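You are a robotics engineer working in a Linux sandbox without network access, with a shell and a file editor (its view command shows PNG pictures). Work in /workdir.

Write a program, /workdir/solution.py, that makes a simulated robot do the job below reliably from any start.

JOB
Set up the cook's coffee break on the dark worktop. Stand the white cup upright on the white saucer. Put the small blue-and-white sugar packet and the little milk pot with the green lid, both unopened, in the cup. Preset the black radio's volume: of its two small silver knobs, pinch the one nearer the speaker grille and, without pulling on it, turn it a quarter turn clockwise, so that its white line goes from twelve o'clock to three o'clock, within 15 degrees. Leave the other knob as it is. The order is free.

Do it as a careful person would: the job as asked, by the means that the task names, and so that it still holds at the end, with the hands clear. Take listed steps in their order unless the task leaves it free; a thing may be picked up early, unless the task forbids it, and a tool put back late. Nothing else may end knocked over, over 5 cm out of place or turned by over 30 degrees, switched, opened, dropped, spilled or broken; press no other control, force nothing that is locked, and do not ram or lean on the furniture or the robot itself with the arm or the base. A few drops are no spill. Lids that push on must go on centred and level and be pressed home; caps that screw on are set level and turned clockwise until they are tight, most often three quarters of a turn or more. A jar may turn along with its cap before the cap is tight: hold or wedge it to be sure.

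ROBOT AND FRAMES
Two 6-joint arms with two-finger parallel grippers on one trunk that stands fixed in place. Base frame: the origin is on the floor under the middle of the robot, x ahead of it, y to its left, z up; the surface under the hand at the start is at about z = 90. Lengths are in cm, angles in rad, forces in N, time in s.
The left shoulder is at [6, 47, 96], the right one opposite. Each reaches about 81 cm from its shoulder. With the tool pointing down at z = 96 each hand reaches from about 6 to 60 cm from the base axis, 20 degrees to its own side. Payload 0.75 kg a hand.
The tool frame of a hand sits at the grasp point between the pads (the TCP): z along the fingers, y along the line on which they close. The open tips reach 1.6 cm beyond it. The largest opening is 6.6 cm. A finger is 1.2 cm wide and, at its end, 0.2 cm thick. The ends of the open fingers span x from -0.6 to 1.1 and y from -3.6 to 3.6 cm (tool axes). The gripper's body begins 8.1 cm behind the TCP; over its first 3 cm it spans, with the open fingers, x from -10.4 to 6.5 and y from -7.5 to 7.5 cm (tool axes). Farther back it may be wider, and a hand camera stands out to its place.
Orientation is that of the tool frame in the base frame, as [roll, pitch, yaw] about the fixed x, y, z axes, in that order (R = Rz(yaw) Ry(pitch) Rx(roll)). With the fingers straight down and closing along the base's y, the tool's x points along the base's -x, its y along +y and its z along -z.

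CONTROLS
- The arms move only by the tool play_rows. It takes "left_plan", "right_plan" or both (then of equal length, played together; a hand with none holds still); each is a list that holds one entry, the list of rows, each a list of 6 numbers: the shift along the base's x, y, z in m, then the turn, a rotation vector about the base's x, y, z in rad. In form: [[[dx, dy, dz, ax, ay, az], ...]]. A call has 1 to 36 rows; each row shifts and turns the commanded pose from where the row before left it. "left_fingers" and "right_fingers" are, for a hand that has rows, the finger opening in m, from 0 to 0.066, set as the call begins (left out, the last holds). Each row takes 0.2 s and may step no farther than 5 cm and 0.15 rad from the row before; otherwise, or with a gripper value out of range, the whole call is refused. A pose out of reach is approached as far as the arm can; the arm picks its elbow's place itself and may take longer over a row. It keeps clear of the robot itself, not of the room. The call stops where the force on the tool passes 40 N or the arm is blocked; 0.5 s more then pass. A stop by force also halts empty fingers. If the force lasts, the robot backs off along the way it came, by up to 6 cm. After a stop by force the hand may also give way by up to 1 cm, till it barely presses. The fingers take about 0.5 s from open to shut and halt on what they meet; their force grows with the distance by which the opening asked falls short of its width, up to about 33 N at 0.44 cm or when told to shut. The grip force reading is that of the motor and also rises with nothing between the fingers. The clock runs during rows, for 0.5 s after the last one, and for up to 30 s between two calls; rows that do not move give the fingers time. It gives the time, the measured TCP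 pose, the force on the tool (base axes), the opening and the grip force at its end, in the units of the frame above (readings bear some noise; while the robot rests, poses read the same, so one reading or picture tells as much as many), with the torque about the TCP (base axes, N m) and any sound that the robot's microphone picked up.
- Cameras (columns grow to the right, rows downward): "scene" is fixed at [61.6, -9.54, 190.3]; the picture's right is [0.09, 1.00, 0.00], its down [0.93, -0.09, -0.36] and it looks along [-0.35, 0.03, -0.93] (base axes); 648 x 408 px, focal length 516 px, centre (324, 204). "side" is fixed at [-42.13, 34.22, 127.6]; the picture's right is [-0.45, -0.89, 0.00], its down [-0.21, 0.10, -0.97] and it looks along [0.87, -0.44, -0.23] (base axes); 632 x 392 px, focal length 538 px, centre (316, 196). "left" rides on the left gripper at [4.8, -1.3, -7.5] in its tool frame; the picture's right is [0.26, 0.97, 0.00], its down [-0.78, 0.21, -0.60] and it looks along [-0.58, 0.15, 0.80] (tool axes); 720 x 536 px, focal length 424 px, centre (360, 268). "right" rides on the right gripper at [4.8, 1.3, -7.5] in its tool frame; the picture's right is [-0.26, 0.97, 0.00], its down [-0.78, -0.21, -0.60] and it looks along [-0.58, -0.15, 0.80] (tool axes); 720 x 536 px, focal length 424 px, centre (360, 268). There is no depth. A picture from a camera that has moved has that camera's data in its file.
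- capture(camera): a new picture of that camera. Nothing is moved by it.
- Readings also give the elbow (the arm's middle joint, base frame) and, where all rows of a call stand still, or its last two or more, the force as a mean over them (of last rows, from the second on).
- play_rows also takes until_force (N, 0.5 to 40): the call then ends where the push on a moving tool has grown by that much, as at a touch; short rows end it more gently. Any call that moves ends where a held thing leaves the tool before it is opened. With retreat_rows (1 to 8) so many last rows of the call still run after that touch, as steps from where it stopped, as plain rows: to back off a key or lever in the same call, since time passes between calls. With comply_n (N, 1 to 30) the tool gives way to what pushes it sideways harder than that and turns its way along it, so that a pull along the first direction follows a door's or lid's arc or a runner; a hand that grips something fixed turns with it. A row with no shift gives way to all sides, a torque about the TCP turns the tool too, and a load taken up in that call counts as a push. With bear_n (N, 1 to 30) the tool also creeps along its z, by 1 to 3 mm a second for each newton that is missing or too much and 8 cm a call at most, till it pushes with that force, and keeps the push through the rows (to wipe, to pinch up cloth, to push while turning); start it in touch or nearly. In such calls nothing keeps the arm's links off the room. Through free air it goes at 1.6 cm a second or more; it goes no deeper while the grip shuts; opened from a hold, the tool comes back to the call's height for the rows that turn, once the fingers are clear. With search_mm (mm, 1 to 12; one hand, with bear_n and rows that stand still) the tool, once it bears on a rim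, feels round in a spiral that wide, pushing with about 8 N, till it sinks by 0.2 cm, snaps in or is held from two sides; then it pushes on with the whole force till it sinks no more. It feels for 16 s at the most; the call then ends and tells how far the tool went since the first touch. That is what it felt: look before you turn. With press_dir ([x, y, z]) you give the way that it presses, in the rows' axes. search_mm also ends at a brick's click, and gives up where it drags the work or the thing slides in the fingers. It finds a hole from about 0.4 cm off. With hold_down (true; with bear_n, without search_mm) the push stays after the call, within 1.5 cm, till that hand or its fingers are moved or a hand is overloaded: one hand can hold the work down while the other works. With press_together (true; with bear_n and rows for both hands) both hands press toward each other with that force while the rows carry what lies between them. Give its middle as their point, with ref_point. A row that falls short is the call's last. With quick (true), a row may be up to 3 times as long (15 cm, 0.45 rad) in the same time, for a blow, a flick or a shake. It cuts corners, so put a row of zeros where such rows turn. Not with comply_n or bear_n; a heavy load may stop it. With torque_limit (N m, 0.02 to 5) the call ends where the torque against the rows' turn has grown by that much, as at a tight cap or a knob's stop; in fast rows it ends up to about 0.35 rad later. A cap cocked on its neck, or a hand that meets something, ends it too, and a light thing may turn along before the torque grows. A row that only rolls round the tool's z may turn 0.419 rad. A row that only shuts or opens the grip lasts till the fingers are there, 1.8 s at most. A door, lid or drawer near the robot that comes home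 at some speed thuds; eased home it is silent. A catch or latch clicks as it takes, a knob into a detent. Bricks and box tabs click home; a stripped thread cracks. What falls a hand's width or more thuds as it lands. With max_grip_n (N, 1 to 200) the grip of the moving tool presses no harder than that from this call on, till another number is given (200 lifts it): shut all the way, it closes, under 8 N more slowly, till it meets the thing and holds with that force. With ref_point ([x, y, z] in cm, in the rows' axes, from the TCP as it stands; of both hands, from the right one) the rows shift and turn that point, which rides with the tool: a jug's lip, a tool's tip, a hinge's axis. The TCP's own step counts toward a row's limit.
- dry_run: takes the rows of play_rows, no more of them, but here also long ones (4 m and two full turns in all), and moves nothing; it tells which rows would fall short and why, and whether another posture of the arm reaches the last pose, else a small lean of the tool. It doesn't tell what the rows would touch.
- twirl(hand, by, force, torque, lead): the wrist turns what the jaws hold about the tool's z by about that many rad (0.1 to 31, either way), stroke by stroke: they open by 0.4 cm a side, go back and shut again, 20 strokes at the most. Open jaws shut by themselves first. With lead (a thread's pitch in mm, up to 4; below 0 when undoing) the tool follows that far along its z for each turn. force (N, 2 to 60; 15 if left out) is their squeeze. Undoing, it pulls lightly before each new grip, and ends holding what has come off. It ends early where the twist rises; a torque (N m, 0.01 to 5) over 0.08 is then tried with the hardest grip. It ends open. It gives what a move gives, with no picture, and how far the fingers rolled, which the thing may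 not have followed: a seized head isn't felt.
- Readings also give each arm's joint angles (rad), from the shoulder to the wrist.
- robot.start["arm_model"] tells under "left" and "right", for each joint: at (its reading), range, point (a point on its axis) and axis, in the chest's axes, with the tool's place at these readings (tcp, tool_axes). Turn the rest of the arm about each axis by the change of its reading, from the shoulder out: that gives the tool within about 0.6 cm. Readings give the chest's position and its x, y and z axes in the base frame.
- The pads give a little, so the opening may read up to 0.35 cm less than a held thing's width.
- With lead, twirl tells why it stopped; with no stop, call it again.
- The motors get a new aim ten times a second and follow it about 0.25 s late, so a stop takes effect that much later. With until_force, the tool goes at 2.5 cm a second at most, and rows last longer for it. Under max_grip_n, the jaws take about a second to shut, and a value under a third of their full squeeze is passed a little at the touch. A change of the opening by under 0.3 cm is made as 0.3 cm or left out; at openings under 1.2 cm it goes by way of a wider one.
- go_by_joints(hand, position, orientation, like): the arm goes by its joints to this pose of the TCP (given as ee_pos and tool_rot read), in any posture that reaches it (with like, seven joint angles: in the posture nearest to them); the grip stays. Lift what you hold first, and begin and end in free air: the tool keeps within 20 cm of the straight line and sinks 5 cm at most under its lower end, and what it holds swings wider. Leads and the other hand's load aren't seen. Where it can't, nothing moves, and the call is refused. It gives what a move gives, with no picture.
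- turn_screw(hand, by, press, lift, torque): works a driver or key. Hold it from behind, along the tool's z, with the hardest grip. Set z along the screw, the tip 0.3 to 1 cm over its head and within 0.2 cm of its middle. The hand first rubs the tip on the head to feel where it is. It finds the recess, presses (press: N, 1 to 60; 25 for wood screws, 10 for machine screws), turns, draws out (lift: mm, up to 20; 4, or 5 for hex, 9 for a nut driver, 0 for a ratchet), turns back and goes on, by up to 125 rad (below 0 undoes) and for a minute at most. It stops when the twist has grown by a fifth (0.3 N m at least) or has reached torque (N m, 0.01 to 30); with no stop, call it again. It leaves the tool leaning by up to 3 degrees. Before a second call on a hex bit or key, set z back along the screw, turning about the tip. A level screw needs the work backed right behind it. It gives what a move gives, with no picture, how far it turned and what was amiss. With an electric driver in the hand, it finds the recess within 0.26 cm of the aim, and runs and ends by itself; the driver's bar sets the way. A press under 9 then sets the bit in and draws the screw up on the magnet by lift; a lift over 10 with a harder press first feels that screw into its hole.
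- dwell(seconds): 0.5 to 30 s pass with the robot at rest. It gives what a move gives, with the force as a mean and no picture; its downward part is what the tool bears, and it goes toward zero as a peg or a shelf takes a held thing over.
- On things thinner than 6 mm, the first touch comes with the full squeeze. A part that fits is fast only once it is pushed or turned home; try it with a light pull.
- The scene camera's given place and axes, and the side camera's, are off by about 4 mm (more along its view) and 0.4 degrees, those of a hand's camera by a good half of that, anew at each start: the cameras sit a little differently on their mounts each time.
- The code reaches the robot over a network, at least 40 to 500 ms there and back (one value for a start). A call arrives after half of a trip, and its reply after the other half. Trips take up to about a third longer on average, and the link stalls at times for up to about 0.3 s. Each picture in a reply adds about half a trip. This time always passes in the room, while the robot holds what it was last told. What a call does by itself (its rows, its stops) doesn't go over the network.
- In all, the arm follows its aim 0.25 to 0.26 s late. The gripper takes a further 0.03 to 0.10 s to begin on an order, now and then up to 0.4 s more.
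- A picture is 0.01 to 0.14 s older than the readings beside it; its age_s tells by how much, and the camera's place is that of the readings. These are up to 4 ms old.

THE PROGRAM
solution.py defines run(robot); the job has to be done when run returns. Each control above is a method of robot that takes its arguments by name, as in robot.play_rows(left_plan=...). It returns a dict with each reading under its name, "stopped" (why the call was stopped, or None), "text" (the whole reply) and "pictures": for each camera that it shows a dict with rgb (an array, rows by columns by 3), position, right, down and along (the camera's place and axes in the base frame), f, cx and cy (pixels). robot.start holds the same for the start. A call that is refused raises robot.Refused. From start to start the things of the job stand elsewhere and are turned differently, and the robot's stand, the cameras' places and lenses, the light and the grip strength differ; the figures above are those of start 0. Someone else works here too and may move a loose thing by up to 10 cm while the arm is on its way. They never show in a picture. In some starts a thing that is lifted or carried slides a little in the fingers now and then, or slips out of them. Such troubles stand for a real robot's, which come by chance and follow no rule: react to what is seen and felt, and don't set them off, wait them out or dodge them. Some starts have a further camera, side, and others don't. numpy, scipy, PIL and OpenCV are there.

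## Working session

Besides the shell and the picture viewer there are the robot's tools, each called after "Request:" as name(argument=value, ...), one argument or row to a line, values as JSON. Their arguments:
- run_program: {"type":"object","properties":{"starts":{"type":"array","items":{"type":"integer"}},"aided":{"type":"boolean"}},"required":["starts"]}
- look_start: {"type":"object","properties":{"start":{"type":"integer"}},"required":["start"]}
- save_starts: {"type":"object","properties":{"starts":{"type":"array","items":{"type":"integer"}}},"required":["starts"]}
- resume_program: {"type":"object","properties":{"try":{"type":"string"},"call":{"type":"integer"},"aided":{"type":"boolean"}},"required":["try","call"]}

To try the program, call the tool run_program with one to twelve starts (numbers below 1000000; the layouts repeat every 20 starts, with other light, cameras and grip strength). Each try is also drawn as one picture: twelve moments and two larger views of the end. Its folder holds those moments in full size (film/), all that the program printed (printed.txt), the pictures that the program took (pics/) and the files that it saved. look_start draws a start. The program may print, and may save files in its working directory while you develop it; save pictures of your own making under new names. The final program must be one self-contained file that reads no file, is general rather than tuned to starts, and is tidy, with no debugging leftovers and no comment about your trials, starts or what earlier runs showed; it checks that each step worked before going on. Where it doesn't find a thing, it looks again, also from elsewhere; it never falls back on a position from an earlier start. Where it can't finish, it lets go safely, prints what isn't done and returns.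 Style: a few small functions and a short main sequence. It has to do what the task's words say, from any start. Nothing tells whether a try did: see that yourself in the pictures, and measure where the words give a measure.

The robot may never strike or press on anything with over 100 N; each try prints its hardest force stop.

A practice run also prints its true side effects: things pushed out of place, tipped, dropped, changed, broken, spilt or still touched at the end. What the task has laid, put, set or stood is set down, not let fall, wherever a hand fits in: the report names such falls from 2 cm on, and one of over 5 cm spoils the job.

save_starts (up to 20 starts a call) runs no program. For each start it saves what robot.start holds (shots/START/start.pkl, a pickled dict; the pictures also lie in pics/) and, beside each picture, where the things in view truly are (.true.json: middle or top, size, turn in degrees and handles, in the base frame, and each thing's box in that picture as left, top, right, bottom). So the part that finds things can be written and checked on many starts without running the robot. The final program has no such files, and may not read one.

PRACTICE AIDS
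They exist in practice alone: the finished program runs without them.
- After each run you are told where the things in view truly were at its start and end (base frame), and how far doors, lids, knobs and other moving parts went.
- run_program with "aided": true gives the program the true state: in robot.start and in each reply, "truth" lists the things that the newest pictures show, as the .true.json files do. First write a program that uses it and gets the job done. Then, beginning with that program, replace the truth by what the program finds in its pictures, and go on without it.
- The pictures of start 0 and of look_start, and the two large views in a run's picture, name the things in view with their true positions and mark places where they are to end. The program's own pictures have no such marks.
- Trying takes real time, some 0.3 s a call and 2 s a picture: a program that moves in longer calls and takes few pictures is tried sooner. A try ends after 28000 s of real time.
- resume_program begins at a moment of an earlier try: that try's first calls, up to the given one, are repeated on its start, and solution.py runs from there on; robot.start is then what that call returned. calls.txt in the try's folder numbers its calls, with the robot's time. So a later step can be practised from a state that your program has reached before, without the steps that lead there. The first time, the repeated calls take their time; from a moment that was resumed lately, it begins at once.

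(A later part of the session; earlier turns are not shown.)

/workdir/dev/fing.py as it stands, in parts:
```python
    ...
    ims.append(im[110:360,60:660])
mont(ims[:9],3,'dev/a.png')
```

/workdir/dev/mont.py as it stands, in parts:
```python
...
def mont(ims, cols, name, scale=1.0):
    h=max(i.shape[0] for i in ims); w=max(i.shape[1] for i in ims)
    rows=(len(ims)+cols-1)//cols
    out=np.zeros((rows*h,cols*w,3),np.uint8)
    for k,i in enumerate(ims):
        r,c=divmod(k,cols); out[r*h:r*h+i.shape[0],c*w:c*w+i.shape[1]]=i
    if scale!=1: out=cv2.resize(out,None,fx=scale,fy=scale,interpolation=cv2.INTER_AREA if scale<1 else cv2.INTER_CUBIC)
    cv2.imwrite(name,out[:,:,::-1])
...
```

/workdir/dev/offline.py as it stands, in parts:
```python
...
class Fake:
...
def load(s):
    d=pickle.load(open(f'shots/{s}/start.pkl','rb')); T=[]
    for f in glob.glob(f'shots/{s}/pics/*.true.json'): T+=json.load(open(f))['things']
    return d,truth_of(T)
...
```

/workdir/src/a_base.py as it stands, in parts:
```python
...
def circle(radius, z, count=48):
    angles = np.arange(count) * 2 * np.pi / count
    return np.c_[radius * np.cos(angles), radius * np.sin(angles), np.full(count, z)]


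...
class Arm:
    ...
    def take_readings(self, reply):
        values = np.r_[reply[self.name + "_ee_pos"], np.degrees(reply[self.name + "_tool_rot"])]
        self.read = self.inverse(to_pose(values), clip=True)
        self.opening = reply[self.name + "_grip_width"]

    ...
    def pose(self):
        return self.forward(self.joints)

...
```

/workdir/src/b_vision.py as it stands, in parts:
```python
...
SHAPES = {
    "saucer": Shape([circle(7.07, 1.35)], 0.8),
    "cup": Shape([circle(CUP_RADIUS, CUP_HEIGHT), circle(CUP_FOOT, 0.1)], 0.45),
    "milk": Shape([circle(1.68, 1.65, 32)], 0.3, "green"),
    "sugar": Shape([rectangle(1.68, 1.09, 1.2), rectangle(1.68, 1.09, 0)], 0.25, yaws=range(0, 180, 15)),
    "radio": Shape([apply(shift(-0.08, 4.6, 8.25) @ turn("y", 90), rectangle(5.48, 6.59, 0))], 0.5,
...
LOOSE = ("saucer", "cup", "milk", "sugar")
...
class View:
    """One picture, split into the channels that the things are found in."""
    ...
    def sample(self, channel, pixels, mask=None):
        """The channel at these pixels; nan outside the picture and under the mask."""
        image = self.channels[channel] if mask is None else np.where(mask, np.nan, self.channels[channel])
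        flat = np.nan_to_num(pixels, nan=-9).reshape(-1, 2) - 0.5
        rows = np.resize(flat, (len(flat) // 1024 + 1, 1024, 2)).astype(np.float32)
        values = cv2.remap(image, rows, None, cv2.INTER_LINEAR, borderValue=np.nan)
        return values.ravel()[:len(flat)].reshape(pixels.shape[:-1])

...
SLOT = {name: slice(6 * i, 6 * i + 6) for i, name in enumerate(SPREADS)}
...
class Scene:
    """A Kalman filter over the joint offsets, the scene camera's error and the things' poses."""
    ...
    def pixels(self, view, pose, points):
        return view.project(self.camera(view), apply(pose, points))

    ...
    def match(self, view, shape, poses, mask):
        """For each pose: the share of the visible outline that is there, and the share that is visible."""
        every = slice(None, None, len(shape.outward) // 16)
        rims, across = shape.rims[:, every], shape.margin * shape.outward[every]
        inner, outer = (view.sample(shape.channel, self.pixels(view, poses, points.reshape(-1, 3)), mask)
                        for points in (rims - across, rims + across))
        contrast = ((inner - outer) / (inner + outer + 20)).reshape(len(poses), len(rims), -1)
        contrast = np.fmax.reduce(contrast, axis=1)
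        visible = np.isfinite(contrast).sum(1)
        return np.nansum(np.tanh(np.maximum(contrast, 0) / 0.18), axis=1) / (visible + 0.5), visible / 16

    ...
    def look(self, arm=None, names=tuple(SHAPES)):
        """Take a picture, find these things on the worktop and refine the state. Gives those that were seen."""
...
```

```bash
cd /workdir && cat dev/offline.py && cat dev/off2.py && cat dev/summ.py && cat dev/mont.py && python dev/summ.py
```

```text
import pickle, json, glob, sys, time
sys.path.insert(0,'dev')
from mont import mont
exec(open('src/a_base.py').read()+open('src/b_vision.py').read())
np.set_printoptions(precision=2,suppress=True,linewidth=200)
class Fake:
    def __init__(s,start): s.start=start; s.pics=dict(start['pictures'])
    def capture(s,camera): return {'pictures':{camera:s.pics[camera]}}
def truth_of(T):
    out={}
    for t in T:
        k={'coffee cup':'cup','saucer by the waffle iron':'saucer','milk portion':'milk','sugar cube pack':'sugar','radio':'radio'}.get(t['name'])
        if k:
            p=np.array(t['centre'][:2]+[t['foot_top_z'][0],t['yaw']])
            if k=='cup': p[:2]-=1.59*np.array([np.cos(np.radians(p[3])),np.sin(np.radians(p[3]))])
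            if k=='radio': p[0]-=4.3; p[3]+=90
            out[k]=p
    return out
def load(s):
    d=pickle.load(open(f'shots/{s}/start.pkl','rb')); T=[]
    for f in glob.glob(f'shots/{s}/pics/*.true.json'): T+=json.load(open(f))['things']
    return d,truth_of(T)
def errs(sc,T,names):
    return ' '.join(f"{n}:{sc.scores.get(n,0):.2f}{sc.state[SLOT[n]][:2]-T[n][:2]}"+(f"{wrap(2*(sc.state[SLOT[n]][5]-T[n][3]))/2:.0f}" if n in('sugar','radio') else '') if n in names else f'{n}:MISSING' for n in SHAPES if n in T and (n in names or n!='radio'))
if __name__=='__main__':
    for s in range(int(sys.argv[1]),int(sys.argv[2])):
        d,T=load(s); t=time.time(); sc=Scene(Fake(d)); t1=time.time(); seen=sc.look(None,LOOSE)
        print(s,f'{t1-t:.1f} {time.time()-t1:.1f}s',errs(sc,T,seen))
import sys; sys.path.insert(0,'dev')
from offline import *
_,cal=pickle.load(open('dev/cal.pkl','rb'))
for s in(1,14):
    d,T=load(s); _,L=pickle.load(open(f'runs/006_start{s}/log.pkl','rb')); f=Fake(d); sc=Scene(f); sc.look(None,LOOSE)
    print([ (a.mount[:3,3]).round(2) for a in sc.arms])
    for i,(r,c) in enumerate(zip(L,[c for c in cal if c[0]==s])):
        if i%16>7: continue
        arm=sc.arms[r['cam']=='right']; arm.take_readings(r['last']); f.pics.update(r['pictures']); t=time.time()
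        seen=sc.look(arm)
        print(s,r['cam'][0],f'{time.time()-t:.1f}s',arm.offset.round(1),' '.join(f'{n[:3]}:{sc.scores[n]:.2f}' for n in sc.scores))
    print(errs(sc,T,set(SHAPES)),sc.state[SLOT['radio']])
import pickle, json, glob, numpy as np, sys
from PIL import Image
starts=[int(a) for a in sys.argv[1:]] or range(20)
for s in starts:
    d=pickle.load(open(f'shots/{s}/start.pkl','rb'))
    th={}
    for f in glob.glob(f'shots/{s}/pics/*.true.json'):
        for t in json.load(open(f))['things']: th[t['name']]=t
    print('---',s,list(d['pictures']),'L',d['left_ee_pos'],'R',d['right_ee_pos'],'scene',d['pictures']['scene']['position'],d['pictures']['scene']['f'], 'chest', d['chest position'])
    for n,t in th.items():
        print('   ',n,t['centre'],t.get('size',''),t.get('yaw',''),t.get('axis',''), t.get('pivot',''), t.get('now',''))
import pickle, numpy as np, sys, cv2
def mont(ims, cols, name, scale=1.0):
    h=max(i.shape[0] for i in ims); w=max(i.shape[1] for i in ims)
    rows=(len(ims)+cols-1)//cols
    out=np.zeros((rows*h,cols*w,3),np.uint8)
    for k,i in enumerate(ims):
        r,c=divmod(k,cols); out[r*h:r*h+i.shape[0],c*w:c*w+i.shape[1]]=i
    if scale!=1: out=cv2.resize(out,None,fx=scale,fy=scale,interpolation=cv2.INTER_AREA if scale<1 else cv2.INTER_CUBIC)
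    cv2.imwrite(name,out[:,:,::-1])
if __name__=='__main__':
    cam=sys.argv[1]; a,b=int(sys.argv[2]),int(sys.argv[3])
    ims=[]
    for s in range(a,b):
        d=pickle.load(open(f'shots/{s}/start.pkl','rb'))
        if cam in d['pictures']:
            im=d['pictures'][cam]['rgb'].copy(); cv2.putText(im,str(s),(5,25),0,0.9,(255,255,0),2); ims.append(im)
    mont(ims,3,f'dev/m_{cam}_{a}.png')
--- 0 ['scene', 'right', 'left', 'side'] L [27.78, 22.03, 115.36] R [30.01, -47.01, 115.82] scene [ 61.6   -9.54 190.3 ] 516.5 chest [-0.01, -0.01, 95.99]
    coffee cup [44.5, 24.3, 93.3] [11.1, 8.0, 6.7] -11.0   
    saucer by the waffle iron [43.2, -10.3, 90.9] [14.0, 14.0, 1.8] 46.0   
    sugar cube pack [30.6, 20.2, 90.6] [3.4, 2.2, 1.2] -15.0   
    milk portion [47.5, 13.2, 90.8] [3.6, 3.6, 1.6] 127.0   
    radio volume knob [54.1, 9.8, 95.6]   [1.0, 0.0, 0.0] [54.9, 9.8, 95.6] 0.0
    radio [59.2, 15.0, 99.6] [26.0, 8.6, 19.2] -90.0   
    radio tuning knob [54.1, 5.1, 95.6]   [1.0, 0.0, 0.0] [54.9, 5.1, 95.6] 0.0
    kettle switch [57.9, -26.0, 93.8]   [-0.09, -1.0, 0.0] [61.8, -26.4, 93.8] 0.0
    kettle lid [68.9, -27.3, 111.5]   [0.82, -0.57, 0.0] [65.5, -32.1, 111.5] -0.0
    far cupboard left drawer [46.0, 34.5, 76.4]   [-1.0, 0.0, 0.0]  0.0
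--- 1 ['scene', 'right', 'left', 'side'] L [26.91, 10.91, 115.27] R [25.94, -12.94, 115.3] scene [ 50.43 -26.54 183.83] 405.6 chest [-0.0, -0.02, 96.0]
    coffee cup [32.8, 8.2, 93.3] [11.1, 8.0, 6.7] -26.0   
    saucer by the waffle iron [42.2, -19.5, 90.9] [14.0, 14.0, 1.8] 173.0   
    sugar cube pack [39.1, -4.7, 90.6] [3.4, 2.2, 1.2] -137.0   
    milk portion [46.3, 7.5, 90.8] [3.6, 3.6, 1.6] 24.0   
    radio volume knob [54.1, -5.2, 95.6]   [1.0, 0.0, 0.0] [54.9, -5.2, 95.6] 0.0
    radio tuning knob [54.1, -9.9, 95.6]   [1.0, 0.0, 0.0] [54.9, -9.9, 95.6] 0.0
    radio [59.2, 0.0, 99.6] [26.0, 8.6, 19.2] -90.0   
    radio cord [61.3, -17.4, 91.3]     
    far cupboard left drawer [46.0, 19.5, 76.4]   [-1.0, 0.0, 0.0]  0.0
--- 2 ['scene', 'right', 'left', 'side'] L [30.03, 46.97, 115.79] R [35.36, -39.05, 115.49] scene [ 22.49  11.74 206.34] 560.5 chest [0.01, 0.01, 96.01]
    coffee cup [31.2, -5.6, 93.3] [11.1, 8.0, 6.7] 61.0   
    saucer by the waffle iron [35.9, -39.3, 90.9] [14.0, 14.0, 1.8] 9.0   
    sugar cube pack [33.8, -16.7, 90.6] [3.4, 2.2, 1.2] -126.0   
    milk portion [45.0, -10.2, 90.8] [3.6, 3.6, 1.6] 156.0   
    radio volume knob [54.1, -20.2, 95.6]   [1.0, 0.0, 0.0] [54.9, -20.2, 95.6] 0.0
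    radio tuning knob [54.1, -24.9, 95.6]   [1.0, 0.0, 0.0] [54.9, -24.9, 95.6] 0.0
    kettle switch [57.9, -56.0, 93.8]   [-0.09, -1.0, 0.0] [61.8, -56.4, 93.8] 0.0
    radio cord [61.3, -32.4, 91.3]     
    radio [59.2, -15.0, 99.6] [26.0, 8.6, 19.2] -90.0   
    kettle lid [68.9, -57.4, 111.5]   [0.82, -0.57, 0.0] [65.5, -62.1, 111.5] -0.0
    radio plug [70.0, -37.0, 92.1] [3.6, 4.0, 4.3] -89.0   
    kettle [67.2, -59.6, 101.4] [21.9, 15.6, 19.6] -125.0   
    far cupboard right drawer [46.0, -54.1, 76.4]   [-1.0, 0.0, 0.0]  0.0
--- 3 ['scene', 'right', 'left', 'side'] L [31.01, 28.16, 115.48] R [30.06, -46.97, 115.81] scene [  5.89  -2.36 192.92] 540.5 chest [-0.01, 0.01, 96.0]
    coffee cup [44.1, 24.1, 93.3] [11.1, 8.0, 6.7] 147.0   
    saucer by the waffle iron [34.6, -6.3, 90.9] [14.0, 14.0, 1.8] -170.0   
    sugar cube pack [30.8, 11.8, 90.6] [3.4, 2.2, 1.2] -132.0   
    milk portion [40.8, 13.9, 90.8] [3.6, 3.6, 1.6] 86.0   
    radio volume knob [54.1, 9.8, 95.6]   [1.0, 0.0, 0.0] [54.9, 9.8, 95.6] 0.0
    radio [59.2, 15.0, 99.6] [26.0, 8.6, 19.2] -90.0   
    radio tuning knob [54.1, 5.1, 95.6]   [1.0, 0.0, 0.0] [54.9, 5.1, 95.6] 0.0
    kettle switch [57.9, -26.0, 93.8]   [-0.09, -1.0, 0.0] [61.8, -26.4, 93.8] 0.0
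    far cupboard left drawer [46.0, 34.5, 76.4]   [-1.0, 0.0, 0.0]  0.0
    kettle lid [68.9, -27.3, 111.5]   [0.82, -0.57, 0.0] [65.5, -32.1, 111.5] -0.0
--- 4 ['scene', 'right', 'left', 'side'] L [28.58, 30.66, 119.0] R [30.07, -46.97, 115.83] scene [  8.38 -15.36 193.21] 545.5 chest [-0.0, 0.0, 96.0]
    coffee cup [43.6, 29.5, 93.3] [11.1, 8.0, 6.7] 53.0   
    saucer by the waffle iron [40.4, -5.9, 90.9] [14.0, 14.0, 1.8] -72.0   
    sugar cube pack [44.8, 17.1, 90.6] [3.4, 2.2, 1.2] 83.0   
    milk portion [55.8, 19.5, 90.8] [3.6, 3.6, 1.6] 102.0   
    radio volume knob [59.1, 14.8, 95.6]   [1.0, 0.0, 0.0] [59.9, 14.8, 95.6] 0.0
    radio [64.2, 20.0, 99.6] [26.0, 8.6, 19.2] -90.0   
    radio tuning knob [59.1, 10.1, 95.6]   [1.0, 0.0, 0.0] [59.9, 10.1, 95.6] 0.0
--- 5 ['scene', 'right', 'left', 'side'] L [28.17, 7.14, 115.25] R [29.73, -19.32, 115.42] scene [ 55.76 -29.72 184.55] 494.0 chest [0.0, 0.01, 96.02]
    coffee cup [45.4, 3.5, 93.3] [11.1, 8.0, 6.7] -158.0   
    saucer by the waffle iron [43.2, -26.6, 90.9] [14.0, 14.0, 1.8] -147.0   
    sugar cube pack [44.0, -6.6, 90.6] [3.4, 2.2, 1.2] -66.0   
    milk portion [32.6, -0.3, 90.8] [3.6, 3.6, 1.6] -81.0   
    radio volume knob [54.1, -10.2, 95.6]   [1.0, 0.0, 0.0] [54.9, -10.2, 95.6] 0.0
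    radio tuning knob [54.1, -14.9, 95.6]   [1.0, 0.0, 0.0] [54.9, -14.9, 95.6] 0.0
    radio [59.2, -5.0, 99.6] [26.0, 8.6, 19.2] -90.0   
    radio cord [61.3, -22.4, 91.3]     
    kettle switch [57.9, -46.0, 93.8]   [-0.09, -1.0, 0.0] [61.8, -46.4, 93.8] 0.0
--- 6 ['scene', 'right', 'left', 'side'] L [33.5, 33.77, 115.44] R [30.04, -47.01, 115.9] scene [ 12.57  19.41 191.42] 560.5 chest [-0.01, 0.01, 96.01]
    coffee cup [39.0, 28.9, 93.3] [11.1, 8.0, 6.7] 154.0   
    saucer by the waffle iron [36.0, -6.9, 90.9] [14.0, 14.0, 1.8] -81.0   
    sugar cube pack [37.9, 18.6, 90.6] [3.4, 2.2, 1.2] 174.0   
    milk portion [52.0, 19.5, 90.8] [3.6, 3.6, 1.6] 72.0   
    radio volume knob [59.1, 14.8, 95.6]   [1.0, 0.0, 0.0] [59.9, 14.8, 95.6] 0.0
    radio [64.2, 20.0, 99.6] [26.0, 8.6, 19.2] -90.0   
    radio tuning knob [59.1, 10.1, 95.6]   [1.0, 0.0, 0.0] [59.9, 10.1, 95.6] 0.0
    far cupboard left drawer [51.0, 39.5, 76.4]   [-1.0, 0.0, 0.0]  0.0
--- 7 ['scene', 'right', 'left', 'side'] L [30.07, 47.0, 115.81] R [30.05, -18.72, 115.37] scene [ 28.63  26.8  201.55] 560.5 chest [-0.01, 0.01, 96.01]
    coffee cup [35.5, 6.1, 93.3] [11.1, 8.0, 6.7] 91.0   
    saucer by the waffle iron [40.4, -24.3, 90.9] [14.0, 14.0, 1.8] 40.0   
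    sugar cube pack [32.1, -6.3, 90.6] [3.4, 2.2, 1.2] 74.0   
    milk portion [49.5, 3.6, 90.8] [3.6, 3.6, 1.6] 153.0   
    radio volume knob [54.1, -10.2, 95.6]   [1.0, 0.0, 0.0] [54.9, -10.2, 95.6] 0.0
    radio tuning knob [54.1, -14.9, 95.6]   [1.0, 0.0, 0.0] [54.9, -14.9, 95.6] 0.0
    radio [59.2, -5.0, 99.6] [26.0, 8.6, 19.2] -90.0   
    radio cord [61.3, -22.4, 91.3]     
    kettle switch [57.9, -46.0, 93.8]   [-0.09, -1.0, 0.0] [61.8, -46.4, 93.8] 0.0
--- 8 ['scene', 'right', 'left', 'side'] L [30.03, 46.97, 115.84] R [27.1, -22.85, 115.43] scene [ 57.74  15.02 202.92] 560.5 chest [-0.01, -0.02, 96.02]
    coffee cup [37.9, -1.4, 93.3] [11.1, 8.0, 6.7] 171.0   
    saucer by the waffle iron [39.0, -35.5, 90.9] [14.0, 14.0, 1.8] 56.0   
    sugar cube pack [46.0, -12.1, 90.6] [3.4, 2.2, 1.2] 179.0   
    milk portion [40.6, -14.6, 90.8] [3.6, 3.6, 1.6] 109.0   
    radio volume knob [54.1, -15.2, 95.6]   [1.0, 0.0, 0.0] [54.9, -15.2, 95.6] 0.0
    radio tuning knob [54.1, -19.9, 95.6]   [1.0, 0.0, 0.0] [54.9, -19.9, 95.6] 0.0
    radio [59.2, -10.0, 99.6] [26.0, 8.6, 19.2] -90.0   
    radio cord [61.3, -27.4, 91.3]     
--- 9 ['scene', 'right', 'left', 'side'] L [30.06, 47.02, 115.82] R [31.9, -31.68, 115.47] scene [ 42.36  34.41 198.61] 560.5 chest [0.0, 0.02, 96.0]
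    coffee cup [50.0, -1.9, 93.3] [11.1, 8.0, 6.7] 179.0   
    saucer by the waffle iron [38.4, -35.5, 90.9] [14.0, 14.0, 1.8] -175.0   
    sugar cube pack [49.2, -14.8, 90.6] [3.4, 2.2, 1.2] 23.0   
    milk portion [38.0, -14.2, 90.8] [3.6, 3.6, 1.6] 104.0   
    radio volume knob [59.1, -15.2, 95.6]   [1.0, 0.0, 0.0] [59.9, -15.2, 95.6] 0.0
    radio tuning knob [59.1, -19.9, 95.6]   [1.0, 0.0, 0.0] [59.9, -19.9, 95.6] 0.0
    radio cord [66.3, -27.4, 91.3]     
    kettle switch [62.9, -51.0, 93.8]   [-0.09, -1.0, 0.0] [66.8, -51.4, 93.8] 0.0
    radio [64.2, -10.0, 99.6] [26.0, 8.6, 19.2] -90.0   
--- 10 ['scene', 'right', 'left', 'side'] L [33.19, 34.6, 115.43] R [30.08, -46.96, 115.85] scene [ 34.7  -11.74 196.11] 560.5 chest [0.02, 0.01, 96.01]
    coffee cup [30.2, 23.7, 93.3] [11.1, 8.0, 6.7] -175.0   
    saucer by the waffle iron [34.2, -6.7, 90.9] [14.0, 14.0, 1.8] -58.0   
    sugar cube pack [31.2, 10.5, 90.6] [3.4, 2.2, 1.2] -145.0   
    milk portion [47.1, 24.2, 90.8] [3.6, 3.6, 1.6] 71.0   
    radio volume knob [54.1, 9.8, 95.6]   [1.0, 0.0, 0.0] [54.9, 9.8, 95.6] 0.0
    radio [59.2, 15.0, 99.6] [26.0, 8.6, 19.2] -90.0   
    kettle switch [57.9, -26.0, 93.8]   [-0.09, -1.0, 0.0] [61.8, -26.4, 93.8] 0.0
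    radio tuning knob [54.1, 5.1, 95.6]   [1.0, 0.0, 0.0] [54.9, 5.1, 95.6] 0.0
    kettle lid [68.9, -27.3, 111.5]   [0.82, -0.57, 0.0] [65.5, -32.1, 111.5] -0.0
--- 11 ['scene', 'right', 'left', 'side'] L [30.06, 46.99, 115.79] R [30.62, -17.9, 115.36] scene [ 49.22  -1.27 202.17] 560.5 chest [0.01, 0.01, 95.99]
    coffee cup [40.1, 1.5, 93.3] [11.1, 8.0, 6.7] 63.0   
    saucer by the waffle iron [34.0, -30.2, 90.9] [14.0, 14.0, 1.8] 46.0   
    sugar cube pack [40.5, -9.3, 90.6] [3.4, 2.2, 1.2] -138.0   
    milk portion [50.1, -8.0, 90.8] [3.6, 3.6, 1.6] 32.0   
    radio volume knob [54.1, -10.2, 95.6]   [1.0, 0.0, 0.0] [54.9, -10.2, 95.6] 0.0
    radio tuning knob [54.1, -14.9, 95.6]   [1.0, 0.0, 0.0] [54.9, -14.9, 95.6] 0.0
    radio [59.2, -5.0, 99.6] [26.0, 8.6, 19.2] -90.0   
    radio cord [61.3, -22.4, 91.3]     
    kettle switch [57.9, -46.0, 93.8]   [-0.09, -1.0, 0.0] [61.8, -46.4, 93.8] 0.0
--- 12 ['scene', 'right', 'left', 'side'] L [30.04, 47.03, 115.82] R [29.84, -19.1, 115.34] scene [ 24.75   5.13 201.79] 560.5 chest [0.02, -0.02, 96.0]
    coffee cup [43.9, 4.4, 93.3] [11.1, 8.0, 6.7] 11.0   
    saucer by the waffle iron [39.1, -22.4, 90.9] [14.0, 14.0, 1.8] -58.0   
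    sugar cube pack [33.0, -6.7, 90.6] [3.4, 2.2, 1.2] 31.0   
    milk portion [42.0, -6.1, 90.8] [3.6, 3.6, 1.6] -80.0   
    radio volume knob [54.1, -10.2, 95.6]   [1.0, 0.0, 0.0] [54.9, -10.2, 95.6] 0.0
    radio tuning knob [54.1, -14.9, 95.6]   [1.0, 0.0, 0.0] [54.9, -14.9, 95.6] 0.0
    radio [59.2, -5.0, 99.6] [26.0, 8.6, 19.2] -90.0   
    radio cord [61.3, -22.4, 91.3]     
    kettle switch [57.9, -46.0, 93.8]   [-0.09, -1.0, 0.0] [61.8, -46.4, 93.8] 0.0
--- 13 ['scene', 'right', 'left', 'side'] L [30.26, 28.93, 115.43] R [30.07, -47.03, 115.86] scene [ 61.27   2.09 189.71] 549.9 chest [-0.01, 0.01, 96.01]
    coffee cup [41.0, 25.7, 93.3] [11.1, 8.0, 6.7] -6.0   
    saucer by the waffle iron [35.8, -14.1, 90.9] [14.0, 14.0, 1.8] 119.0   
    sugar cube pack [30.7, 12.7, 90.6] [3.4, 2.2, 1.2] 23.0   
    milk portion [39.8, 10.9, 90.8] [3.6, 3.6, 1.6] -129.0   
    radio volume knob [54.1, 9.8, 95.6]   [1.0, 0.0, 0.0] [54.9, 9.8, 95.6] 0.0
    radio [59.2, 15.0, 99.6] [26.0, 8.6, 19.2] -90.0   
    radio tuning knob [54.1, 5.1, 95.6]   [1.0, 0.0, 0.0] [54.9, 5.1, 95.6] 0.0
    kettle switch [57.9, -26.0, 93.8]   [-0.09, -1.0, 0.0] [61.8, -26.4, 93.8] 0.0
    far cupboard left drawer [46.0, 34.5, 76.4]   [-1.0, 0.0, 0.0]  0.0
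    kettle lid [68.9, -27.3, 111.5]   [0.82, -0.57, 0.0] [65.5, -32.1, 111.5] -0.0
    kettle [67.2, -29.6, 101.4] [21.9, 15.6, 19.6] -125.0   
--- 14 ['scene', 'right', 'left', 'side'] L [26.82, 11.07, 115.3] R [27.97, -7.78, 115.33] scene [ 42.45   5.84 190.02] 560.5 chest [-0.0, 0.02, 96.02]
    coffee cup [40.3, 12.8, 93.3] [11.1, 8.0, 6.7] -3.0   
    saucer by the waffle iron [41.9, -21.2, 90.9] [14.0, 14.0, 1.8] 139.0   
    sugar cube pack [32.8, 3.9, 90.6] [3.4, 2.2, 1.2] -127.0   
    milk portion [49.9, 9.2, 90.8] [3.6, 3.6, 1.6] 98.0   
    radio volume knob [54.1, -0.2, 95.6]   [1.0, 0.0, 0.0] [54.9, -0.2, 95.6] 0.0
    radio tuning knob [54.1, -4.9, 95.6]   [1.0, 0.0, 0.0] [54.9, -4.9, 95.6] 0.0
    radio [59.2, 5.0, 99.6] [26.0, 8.6, 19.2] -90.0   
    radio cord [61.3, -12.4, 91.3]     
--- 15 ['scene', 'right', 'left', 'side'] L [30.05, 46.95, 115.81] R [28.42, -21.28, 115.43] scene [ 31.56  12.52 203.38] 560.5 chest [-0.01, 0.02, 96.0]
    coffee cup [38.7, 5.1, 93.3] [11.1, 8.0, 6.7] 131.0   
    saucer by the waffle iron [39.8, -25.6, 90.9] [14.0, 14.0, 1.8] 58.0   
    sugar cube pack [33.1, -6.2, 90.6] [3.4, 2.2, 1.2] 34.0   
    milk portion [46.1, -8.8, 90.8] [3.6, 3.6, 1.6] -142.0   
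    radio volume knob [54.1, -10.2, 95.6]   [1.0, 0.0, 0.0] [54.9, -10.2, 95.6] 0.0
    radio tuning knob [54.1, -14.9, 95.6]   [1.0, 0.0, 0.0] [54.9, -14.9, 95.6] 0.0
    radio [59.2, -5.0, 99.6] [26.0, 8.6, 19.2] -90.0   
    radio cord [61.3, -22.4, 91.3]     
    kettle switch [57.9, -46.0, 93.8]   [-0.09, -1.0, 0.0] [61.8, -46.4, 93.8] 0.0
--- 16 ['scene', 'right', 'left', 'side'] L [30.03, 47.03, 115.77] R [28.86, -20.6, 115.36] scene [ 45.11   5.42 204.17] 560.5 chest [0.0, 0.02, 96.0]
    coffee cup [41.3, 1.2, 93.3] [11.1, 8.0, 6.7] 57.0   
    saucer by the waffle iron [38.2, -33.2, 90.9] [14.0, 14.0, 1.8] 81.0   
    sugar cube pack [30.8, -9.0, 90.6] [3.4, 2.2, 1.2] -16.0   
    milk portion [40.3, -13.3, 90.8] [3.6, 3.6, 1.6] -163.0   
    radio volume knob [54.1, -15.2, 95.6]   [1.0, 0.0, 0.0] [54.9, -15.2, 95.6] 0.0
    radio tuning knob [54.1, -19.9, 95.6]   [1.0, 0.0, 0.0] [54.9, -19.9, 95.6] 0.0
    radio [59.2, -10.0, 99.6] [26.0, 8.6, 19.2] -90.0   
    radio cord [61.3, -27.4, 91.3]     
--- 17 ['scene', 'right', 'left', 'side'] L [30.06, 47.0, 115.84] R [29.45, -19.78, 115.38] scene [ 24.7   24.26 201.61] 560.5 chest [-0.01, -0.0, 96.01]
    coffee cup [34.8, 3.9, 93.3] [11.1, 8.0, 6.7] 64.0   
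    saucer by the waffle iron [36.7, -33.2, 90.9] [14.0, 14.0, 1.8] 97.0   
    sugar cube pack [35.8, -9.3, 90.6] [3.4, 2.2, 1.2] -74.0   
    milk portion [46.6, -8.5, 90.8] [3.6, 3.6, 1.6] -99.0   
    radio volume knob [54.1, -10.2, 95.6]   [1.0, 0.0, 0.0] [54.9, -10.2, 95.6] 0.0
    radio tuning knob [54.1, -14.9, 95.6]   [1.0, 0.0, 0.0] [54.9, -14.9, 95.6] 0.0
    radio [59.2, -5.0, 99.6] [26.0, 8.6, 19.2] -90.0   
    radio cord [61.3, -22.4, 91.3]     
--- 18 ['scene', 'right', 'left', 'side'] L [30.08, 46.99, 118.25] R [30.39, -28.82, 118.53] scene [ 33.38   9.35 204.74] 560.5 chest [-0.01, -0.01, 96.0]
    coffee cup [37.3, -3.7, 93.3] [11.1, 8.0, 6.7] 150.0   
    saucer by the waffle iron [39.7, -35.2, 90.9] [14.0, 14.0, 1.8] 172.0   
    sugar cube pack [37.4, -17.8, 90.6] [3.4, 2.2, 1.2] 163.0   
    milk portion [47.2, -17.3, 90.8] [3.6, 3.6, 1.6] -28.0   
    radio volume knob [59.1, -20.2, 95.6]   [1.0, 0.0, 0.0] [59.9, -20.2, 95.6] 0.0
    radio tuning knob [59.1, -24.9, 95.6]   [1.0, 0.0, 0.0] [59.9, -24.9, 95.6] 0.0
    radio [64.2, -15.0, 99.6] [26.0, 8.6, 19.2] -90.0   
--- 19 ['scene', 'right', 'left', 'side'] L [29.99, 47.01, 117.25] R [25.29, -14.29, 117.68] scene [ 60.56  23.95 195.7 ] 560.5 chest [-0.0, -0.0, 96.0]
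    coffee cup [44.8, 5.2, 93.3] [11.1, 8.0, 6.7] 7.0   
    saucer by the waffle iron [32.5, -27.8, 90.9] [14.0, 14.0, 1.8] 47.0   
    sugar cube pack [36.0, -9.4, 90.6] [3.4, 2.2, 1.2] -103.0   
    milk portion [47.8, -6.5, 90.8] [3.6, 3.6, 1.6] 98.0   
    radio volume knob [54.1, -10.2, 95.6]   [1.0, 0.0, 0.0] [54.9, -10.2, 95.6] 0.0
    radio tuning knob [54.1, -14.9, 95.6]   [1.0, 0.0, 0.0] [54.9, -14.9, 95.6] 0.0
    radio [59.2, -5.0, 99.6] [26.0, 8.6, 19.2] -90.0   
```

View /workdir/start0/pics/000_scene.png

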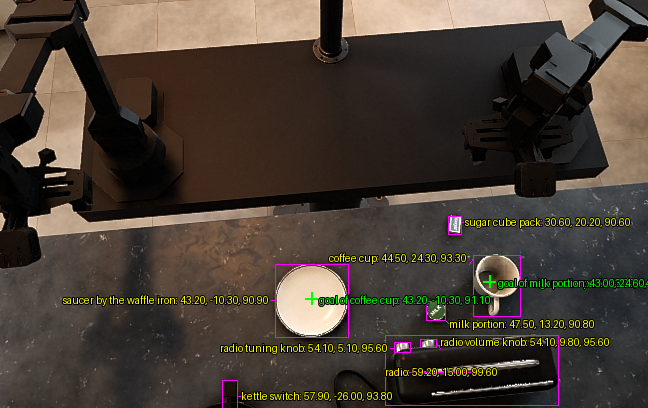

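```bash
cd /workdir && cat > dev/off3.py <<'E'
import sys; sys.path.insert(0,'dev')
from offline import *
_,cal=pickle.load(open('dev/cal.pkl','rb'))
ims=[]
for s in(1,14):
    d,T=load(s); _,L=pickle.load(open(f'runs/006_start{s}/log.pkl','rb')); f=Fake(d); sc=Scene(f); sc.look(None,LOOSE)
    print('true',T['sugar'],sc.state[SLOT['sugar']])
    for i,(r,c) in enumerate(zip(L,[c for c in cal if c[0]==s])):
        if i%16>7: continue
        arm=sc.arms[r['cam']=='right']; arm.take_readings(r['last']); f.pics.update(r['pictures']); t=time.time()
        seen=sc.look(arm)
        print(s,i,r['cam'][0],sc.scores.get('sugar'),sc.state[SLOT['sugar']])
        if 'sugar' in seen:
            v=View(r['pictures'][r['cam']],arm); px=sc.pixels(v,sc.pose('sugar'),SHAPES['sugar'].points); c0=px.mean(0).astype(int)
            im=cv2.copyMakeBorder(r['pictures'][r['cam']]['rgb'],60,60,60,60,0)[c0[1]:c0[1]+120,c0[0]:c0[0]+120]
            if im.shape[:2]!=(120,120): continue
            im=cv2.resize(im,None,fx=2,fy=2)
            for p in px: cv2.circle(im,tuple(((p-c0+60)*2).astype(int)),1,(255,0,0),-1)
            cv2.putText(im,f'{s} {i}',(3,15),0,0.5,(255,255,0)); ims.append(im)
mont(ims,6,'dev/a.png')
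E
python dev/off3.py
```

```text
true [  39.1   -4.7   90.  -137. ] [39.27 -4.47 90.    0.01  0.01 41.97]
1 0 r 0.9638915784431227 [39.67 -4.78 89.99  0.    0.02 41.98]
1 1 r 0.9659424984093868 [40.22 -4.44 89.99  0.02  0.03 42.39]
1 2 r 0.962878198334665 [40.47 -4.56 90.    0.03  0.03 42.48]
1 3 r 0.9637087041681464 [40.52 -4.6  90.01  0.03  0.03 42.57]
1 4 r 0.9656420621004972 [40.42 -4.66 90.02  0.03  0.03 42.58]
1 5 r 0.9623376094933712 [40.37 -4.71 90.02  0.04  0.07 42.61]
1 6 r 0.9660739320697207 [40.36 -4.72 90.02  0.04  0.07 42.67]
1 7 r 0.9647710973566229 [40.37 -4.71 90.02  0.04  0.07 42.7 ]
1 16 l 0.9631796172170928 [39.96 -4.38 90.02  0.07  0.09 43.23]
1 17 l 0.9602711995442709 [39.67 -4.16 90.02  0.07  0.1  43.63]
1 18 l 0.9483000713845958 [ 39.73  -3.33  90.    -0.01  -0.   135.98]
1 19 l 0.9536685365619082 [ 39.75  -3.38  90.01  -0.     0.   135.61]
1 20 l 0.9509910814689867 [ 39.78  -3.39  90.02  -0.     0.   135.56]
1 21 l 0.9612423289905895 [ 39.8   -3.41  90.02   0.01   0.   135.  ]
1 22 l 0.9439960248542555 [ 39.82  -3.43  90.02   0.01   0.   134.64]
1 23 l 0.9385131032843339 [ 39.84  -3.42  90.02  -0.02   0.   134.88]
true [  32.8    3.9   90.  -127. ] [32.81  3.73 90.   -0.   -0.   53.1 ]
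14 0 r 0.9340789101340554 [32.61  4.42 90.01  0.01 -0.01 52.86]
14 1 r 0.9414409868644945 [33.    4.7  90.01  0.01 -0.01 53.41]
14 2 r 0.7884388836947355 [33.31  4.66 90.    0.01 -0.01 53.61]
14 3 r 0.9530470876982717 [33.21  4.26 90.02  0.01 -0.01 53.52]
14 4 r 0.8691522158109225 [33.18  4.19 90.02  0.02 -0.   53.58]
14 5 r 0.9207949782862808 [33.22  4.18 90.01  0.02 -0.03 53.59]
14 6 r 0.8465117645263672 [33.2   4.1  90.01  0.01 -0.03 53.52]
14 7 r 0.8589652892081968 [33.17  4.09 90.01  0.   -0.02 53.49]
14 16 l 0.920711054946437 [32.99  4.18 90.01  0.01 -0.03 53.7 ]
14 17 l None [33.02  4.17 90.    0.   -0.03 53.65]
14 18 l None [33.06  4.13 90.01  0.01 -0.03 53.59]
14 19 l 0.8908851377425655 [33.08  4.11 90.01  0.   -0.02 53.47]
14 20 l 0.9160791543813852 [ 32.94   4.93  90.     0.    -0.   143.92]
14 21 l None [ 32.92   4.95  90.     0.    -0.   143.95]
14 22 l None [ 32.92   4.91  90.     0.    -0.   143.99]
14 23 l None [ 32.91   4.88  90.     0.    -0.   143.99]
```

View /workdir/dev/a.png

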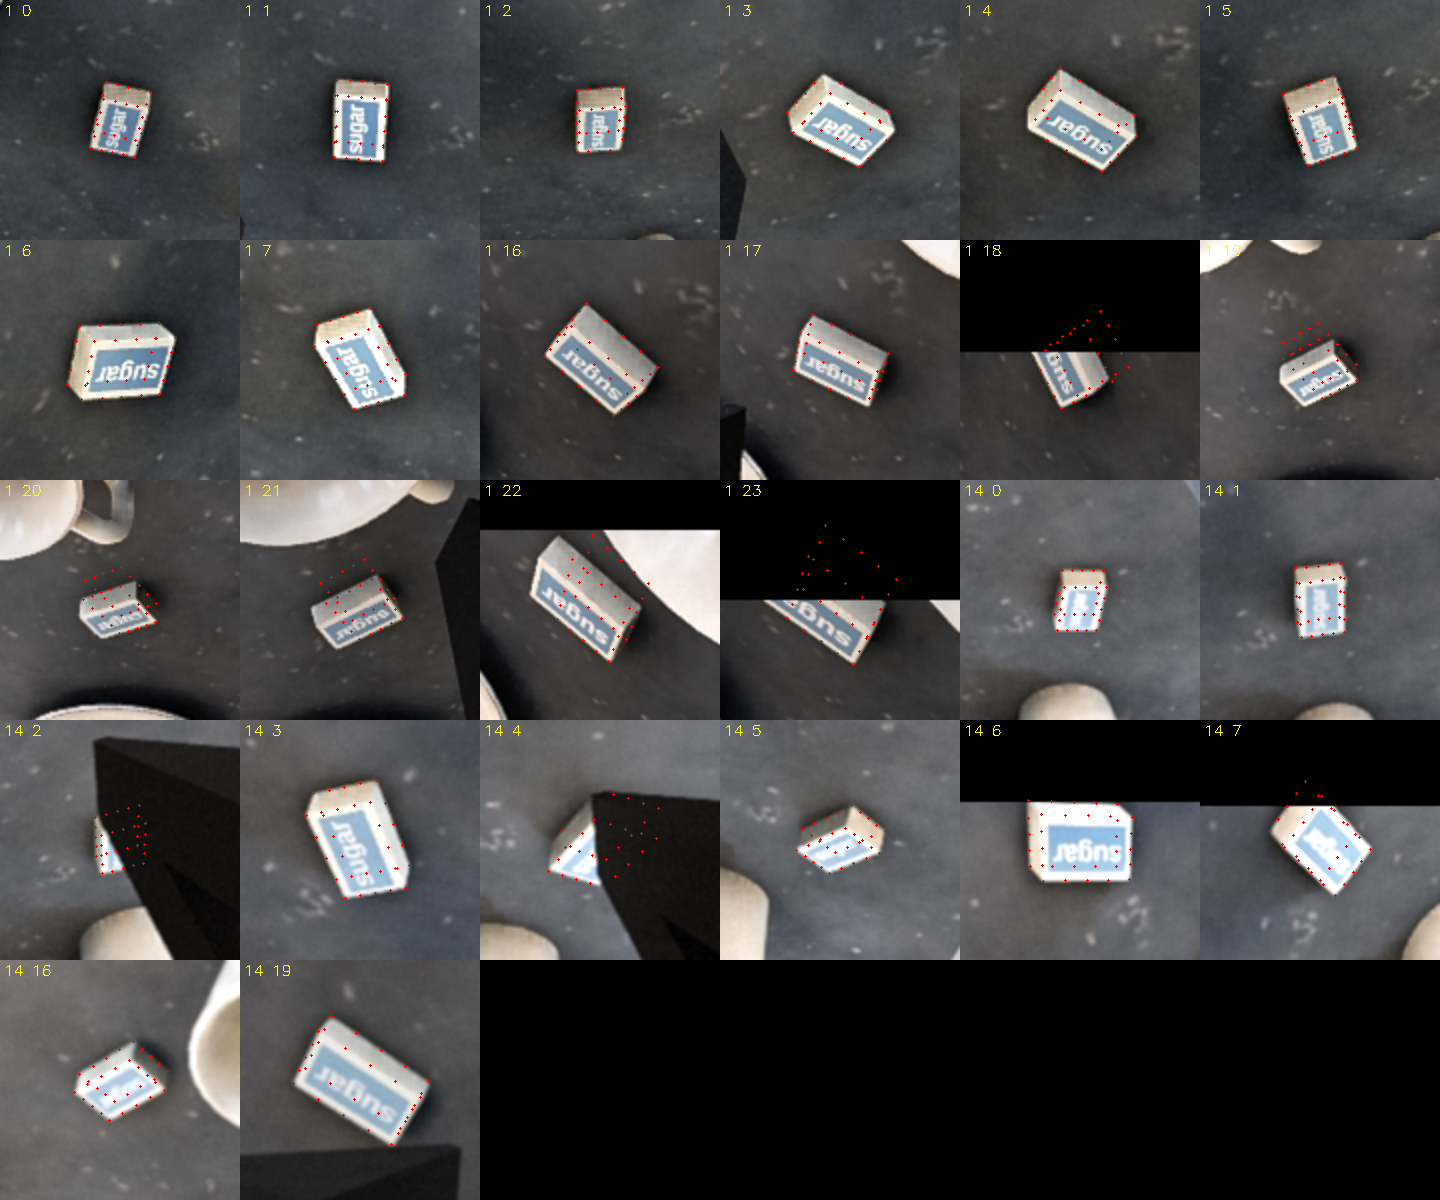

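```bash
cd /workdir && python - <<'E'
p='src/b_vision.py'; s=open(p).read()
old=s[s.index("        inner, outer = (view.sample(shape.channel, self.pixels(view, poses"):s.index("        visible = np.isfinite(contrast).sum(1)")]
new='''        inner, outer = (self.pixels(view, poses, points.reshape(-1, 3)).reshape(len(poses), len(rims), -1, 2)
                        for points in (rims - across, rims + across))
        outermost = np.nan_to_num(outer * (outer - inner)[:, :1]).sum(-1).argmax(1)[:, None, :, None]
        inner, outer = (view.sample(shape.channel, np.take_along_axis(pixels, outermost, 1)[:, 0], mask)
                        for pixels in (inner, outer))
        contrast = (inner - outer) / (inner + outer + 20)
'''
s=s.replace(old,new); open(p,'w').write(s)
E
python dev/off3.py; python dev/off2.py
```

```text
true [  39.1   -4.7   90.  -137. ] [39.24 -4.49 90.    0.01  0.01 41.97]
1 0 r 0.9065877163048947 [39.68 -4.78 89.99  0.    0.02 42.01]
1 1 r 0.9648538647275983 [40.23 -4.44 89.99  0.02  0.03 42.4 ]
1 2 r 0.9598136670661696 [40.46 -4.56 90.    0.03  0.03 42.49]
1 3 r 0.9636262835878314 [40.51 -4.6  90.01  0.02  0.03 42.56]
1 4 r 0.9652307683771307 [40.41 -4.67 90.02  0.03  0.04 42.58]
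1 5 r 0.956641572894472 [40.37 -4.71 90.02  0.04  0.07 42.61]
1 6 r 0.9658466685901989 [40.36 -4.72 90.02  0.04  0.07 42.68]
1 7 r 0.9646274682247278 [40.37 -4.72 90.02  0.04  0.07 42.71]
1 16 l 0.9604781179717092 [39.96 -4.39 90.02  0.07  0.09 43.23]
1 17 l 0.9592690323338364 [39.68 -4.17 90.02  0.06  0.1  43.62]
1 18 l 0.9378582449520335 [39.73 -4.2  90.01  0.06  0.11 43.59]
1 19 l 0.9522673288981119 [39.78 -4.24 90.01  0.07  0.11 43.55]
1 20 l 0.9228797681403883 [39.82 -4.25 90.01  0.07  0.11 43.53]
1 21 l 0.9588535193241003 [39.84 -4.26 90.01  0.06  0.1  43.52]
1 22 l 0.9542532890073715 [39.86 -4.28 90.01  0.06  0.1  43.5 ]
1 23 l 0.9342829760383157 [39.89 -4.28 90.01  0.08  0.13 43.48]
true [  32.8    3.9   90.  -127. ] [32.8   3.73 90.   -0.   -0.   53.32]
14 0 r 0.8522730162649443 [32.61  4.42 90.01  0.01 -0.01 52.91]
14 1 r 0.9364163947827888 [33.01  4.69 90.01  0.01 -0.01 53.43]
14 2 r None [33.31  4.65 90.    0.01 -0.01 53.63]
14 3 r 0.9446392059326172 [33.21  4.26 90.02  0.01 -0.01 53.55]
14 4 r 0.8344830733079177 [33.18  4.19 90.02  0.02 -0.01 53.62]
14 5 r 0.8919303200461648 [33.22  4.18 90.01  0.02 -0.03 53.62]
14 6 r 0.9419656007186227 [33.2   4.1  90.01  0.01 -0.03 53.54]
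14 7 r 0.92295654296875 [33.17  4.09 90.01  0.01 -0.02 53.51]
14 16 l 0.9164262251420454 [33.    4.18 90.01  0.01 -0.04 53.72]
14 17 l None [33.02  4.17 90.    0.01 -0.03 53.67]
14 18 l None [33.06  4.13 90.01  0.01 -0.03 53.6 ]
14 19 l 0.9417253577190897 [33.08  4.1  90.01  0.   -0.02 53.49]
14 20 l 0.9082576311551608 [ 32.95   4.92  90.     0.    -0.   143.89]
14 21 l None [ 32.92   4.94  90.     0.    -0.   143.92]
14 22 l None [ 32.92   4.91  90.     0.    -0.   143.97]
14 23 l None [ 32.92   4.87  90.     0.    -0.   143.97]
[array([ 4.93, -1.33, -7.75]), array([ 4.64,  1.18, -7.67])]
1 r 1.1s [ 1.4 -0.6  0.4 -0.9 -3.1 -0.5] sau:0.96 cup:0.83 mil:0.97 sug:0.91 rad:0.87
1 r 0.1s [ 0.6  0.3 -0.2 -0.7 -3.6 -1.4] sau:0.95 cup:0.92 mil:0.97 sug:0.96 rad:0.93
1 r 0.1s [-0.1  0.2 -0.  -0.6 -3.7 -2. ] sau:0.97 mil:0.97 sug:0.96 rad:0.94
1 r 0.1s [-0.1  0.2 -0.  -0.7 -3.8 -2.1] cup:0.90 mil:0.97 sug:0.96 rad:0.96
1 r 0.1s [ 0.   0.   0.  -0.8 -3.6 -2. ] sau:0.95 cup:0.95 mil:0.97 sug:0.97 rad:0.96
1 r 0.1s [ 0.1 -0.1  0.1 -0.7 -3.5 -2. ] sau:0.96 mil:0.97 sug:0.96 rad:0.95
1 r 0.1s [ 0.1 -0.1  0.2 -0.8 -3.5 -2.1] sau:0.96 mil:0.97 sug:0.97
1 r 0.1s [ 0.1 -0.1  0.1 -0.8 -3.6 -2.1] sau:0.95 cup:0.90 mil:0.97 sug:0.96 rad:0.96
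1 l 0.1s [ 1.3  0.4 -0.8 -1.1  0.7  5. ] sau:0.96 cup:0.95 sug:0.96 rad:0.82
1 l 0.1s [ 0.8 -0.1 -0.3 -0.2  0.7  3.6] sau:0.92 cup:0.93 mil:0.97 sug:0.96 rad:0.95
1 l 0.1s [ 0.7  0.  -0.2 -0.2  0.4  3.7] sau:0.92 cup:0.94 mil:0.97 sug:0.94 rad:0.96
1 l 0.1s [ 0.9  0.1 -0.3 -0.2  0.4  3.8] sau:0.96 cup:0.93 mil:0.97 sug:0.95 rad:0.95
1 l 0.1s [ 0.9  0.  -0.2 -0.2  0.3  4. ] sau:0.95 cup:0.94 mil:0.97 sug:0.92
1 l 0.1s [ 0.9  0.  -0.3 -0.3  0.3  4. ] sau:0.96 cup:0.96 mil:0.97 sug:0.96
1 l 0.1s [ 1.   0.2 -0.4 -0.3  0.4  4. ] sau:0.95 cup:0.93 mil:0.97 sug:0.95 rad:0.96
1 l 0.1s [ 1.   0.3 -0.4 -0.3  0.4  4.1] sau:0.94 cup:0.92 mil:0.97 sug:0.93 rad:0.96
saucer:0.94[1.04 0.43] cup:0.92[0.62 0.31] milk:0.97[0.66 0.53] sugar:0.93[0.79 0.42]0 radio:0.96[0.78 0.66]1 [55.68  0.66 90.    0.06 -0.07  0.77]
[array([ 4.65, -1.21, -7.48]), array([ 4.87,  1.31, -7.67])]
14 r 1.1s [-0.4 -0.8  0.   4.1 -0.8 -0.4] sau:0.95 cup:0.74 mil:0.97 sug:0.85 rad:0.82
14 r 0.1s [-0.6  0.  -0.5  4.  -1.3 -0.4] sau:0.94 cup:0.91 mil:0.97 sug:0.94 rad:0.95
14 r 0.5s [-1.1  0.2 -0.4  4.1 -1.4 -1.2] sau:0.96 cup:0.85 mil:0.96 rad:0.86
14 r 0.1s [-1.1 -0.5  0.1  3.9 -1.6 -1.3] cup:0.95 mil:0.97 sug:0.94 rad:0.94
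14 r 0.1s [-1.  -0.5  0.3  3.9 -1.5 -1.2] cup:0.88 mil:0.96 sug:0.83 rad:0.78
14 r 0.1s [-1.  -0.4  0.3  3.8 -1.4 -1.3] cup:0.90 mil:0.96 sug:0.89 rad:0.93
14 r 0.1s [-1.  -0.6  0.3  3.6 -1.5 -1.1] cup:0.95 mil:0.97 sug:0.94 rad:0.96
14 r 0.1s [-0.9 -0.6  0.4  3.7 -1.5 -1.1] sau:0.93 cup:0.89 mil:0.97 sug:0.92 rad:0.95
14 l 0.1s [ 0.7  0.3 -0.5 -0.4  1.1  2.6] sau:0.92 cup:0.95 mil:0.94 sug:0.92
14 l 0.3s [ 0.9  0.4 -0.1 -0.6  0.8  2.7] sau:0.95 cup:0.95 mil:0.92 rad:0.96
14 l 0.2s [ 0.9  0.5 -0.3 -0.6  1.1  2.7] sau:0.93 cup:0.95 rad:0.96
14 l 0.1s [ 0.8  0.6 -0.4 -0.7  1.3  2.8] cup:0.95 mil:0.97 sug:0.94 rad:0.96
14 l 0.1s [ 0.8  0.4 -0.4 -0.5  1.3  2.8] cup:0.94 mil:0.94 sug:0.91 rad:0.96
14 l 0.2s [ 0.7  0.5 -0.3 -0.6  1.1  2.7] cup:0.89 mil:0.97 rad:0.96
14 l 0.3s [ 0.9  0.4 -0.3 -0.6  1.1  2.6] sau:0.92 cup:0.96 mil:0.93 rad:0.95
14 l 0.3s [ 0.7  0.6 -0.4 -0.7  1.   2.4] cup:0.92 mil:0.97 rad:0.94
saucer:0.00[0.23 0.31] cup:0.92[0.19 0.17] milk:0.97[0.22 0.21] sugar:0.00[0.12 0.97]-89 radio:0.94[0.16 0.22]-0 [55.06  5.22 89.99 -0.11 -0.08 -0.1 ]
```

```bash
cd /workdir && python - <<'E'
import pickle
d=pickle.load(open('shots/0/start.pkl','rb'))
m=d['arm_model']['left']
import numpy as np
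print(np.degrees(m['range']).round(0).tolist())
E
cat > dev/handle.py <<'E'
import sys; sys.path.insert(0,'dev')
from offline import *
H=np.array([[4.6,0,5.3],[5.4,0,5.4],[6.2,0,4.9],[6.6,0,4.0],[6.3,0,3.0],[5.4,0,2.2],[4.4,0,1.8]])
ims=[]
for s in(1,14):
    d,T=load(s); _,L=pickle.load(open(f'runs/006_start{s}/log.pkl','rb')); f=Fake(d); sc=Scene(f); sc.look(None,LOOSE)
    for i,r in enumerate(L):
        if i%16>7: continue
        arm=sc.arms[r['cam']=='right']; arm.take_readings(r['last']); f.pics.update(r['pictures'])
        seen=sc.look(arm)
        if 'cup' in seen and i%2==0:
            sc.state[SLOT['cup']][5]=T['cup'][3]
            v=View(r['pictures'][r['cam']],arm); px=sc.pixels(v,sc.pose('cup'),H); c0=px.mean(0).astype(int)
            im=cv2.copyMakeBorder(r['pictures'][r['cam']]['rgb'],100,100,100,100,0)[c0[1]:c0[1]+200,c0[0]:c0[0]+200].copy()
            if im.shape[:2]!=(200,200): continue
            for p in px: cv2.circle(im,tuple(((p-c0+100)).astype(int)),2,(255,0,0),-1)
            cv2.putText(im,f'{s} {i}',(3,15),0,0.5,(255,255,0)); ims.append(im)
mont(ims,6,'dev/a.png')
E
python dev/handle.py
```

```text
[[-175.0, 175.0], [-104.0, 70.0], [0.0, 0.0], [2.0, 178.0], [-175.0, 175.0], [-105.0, 126.0], [-175.0, 175.0]]
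```

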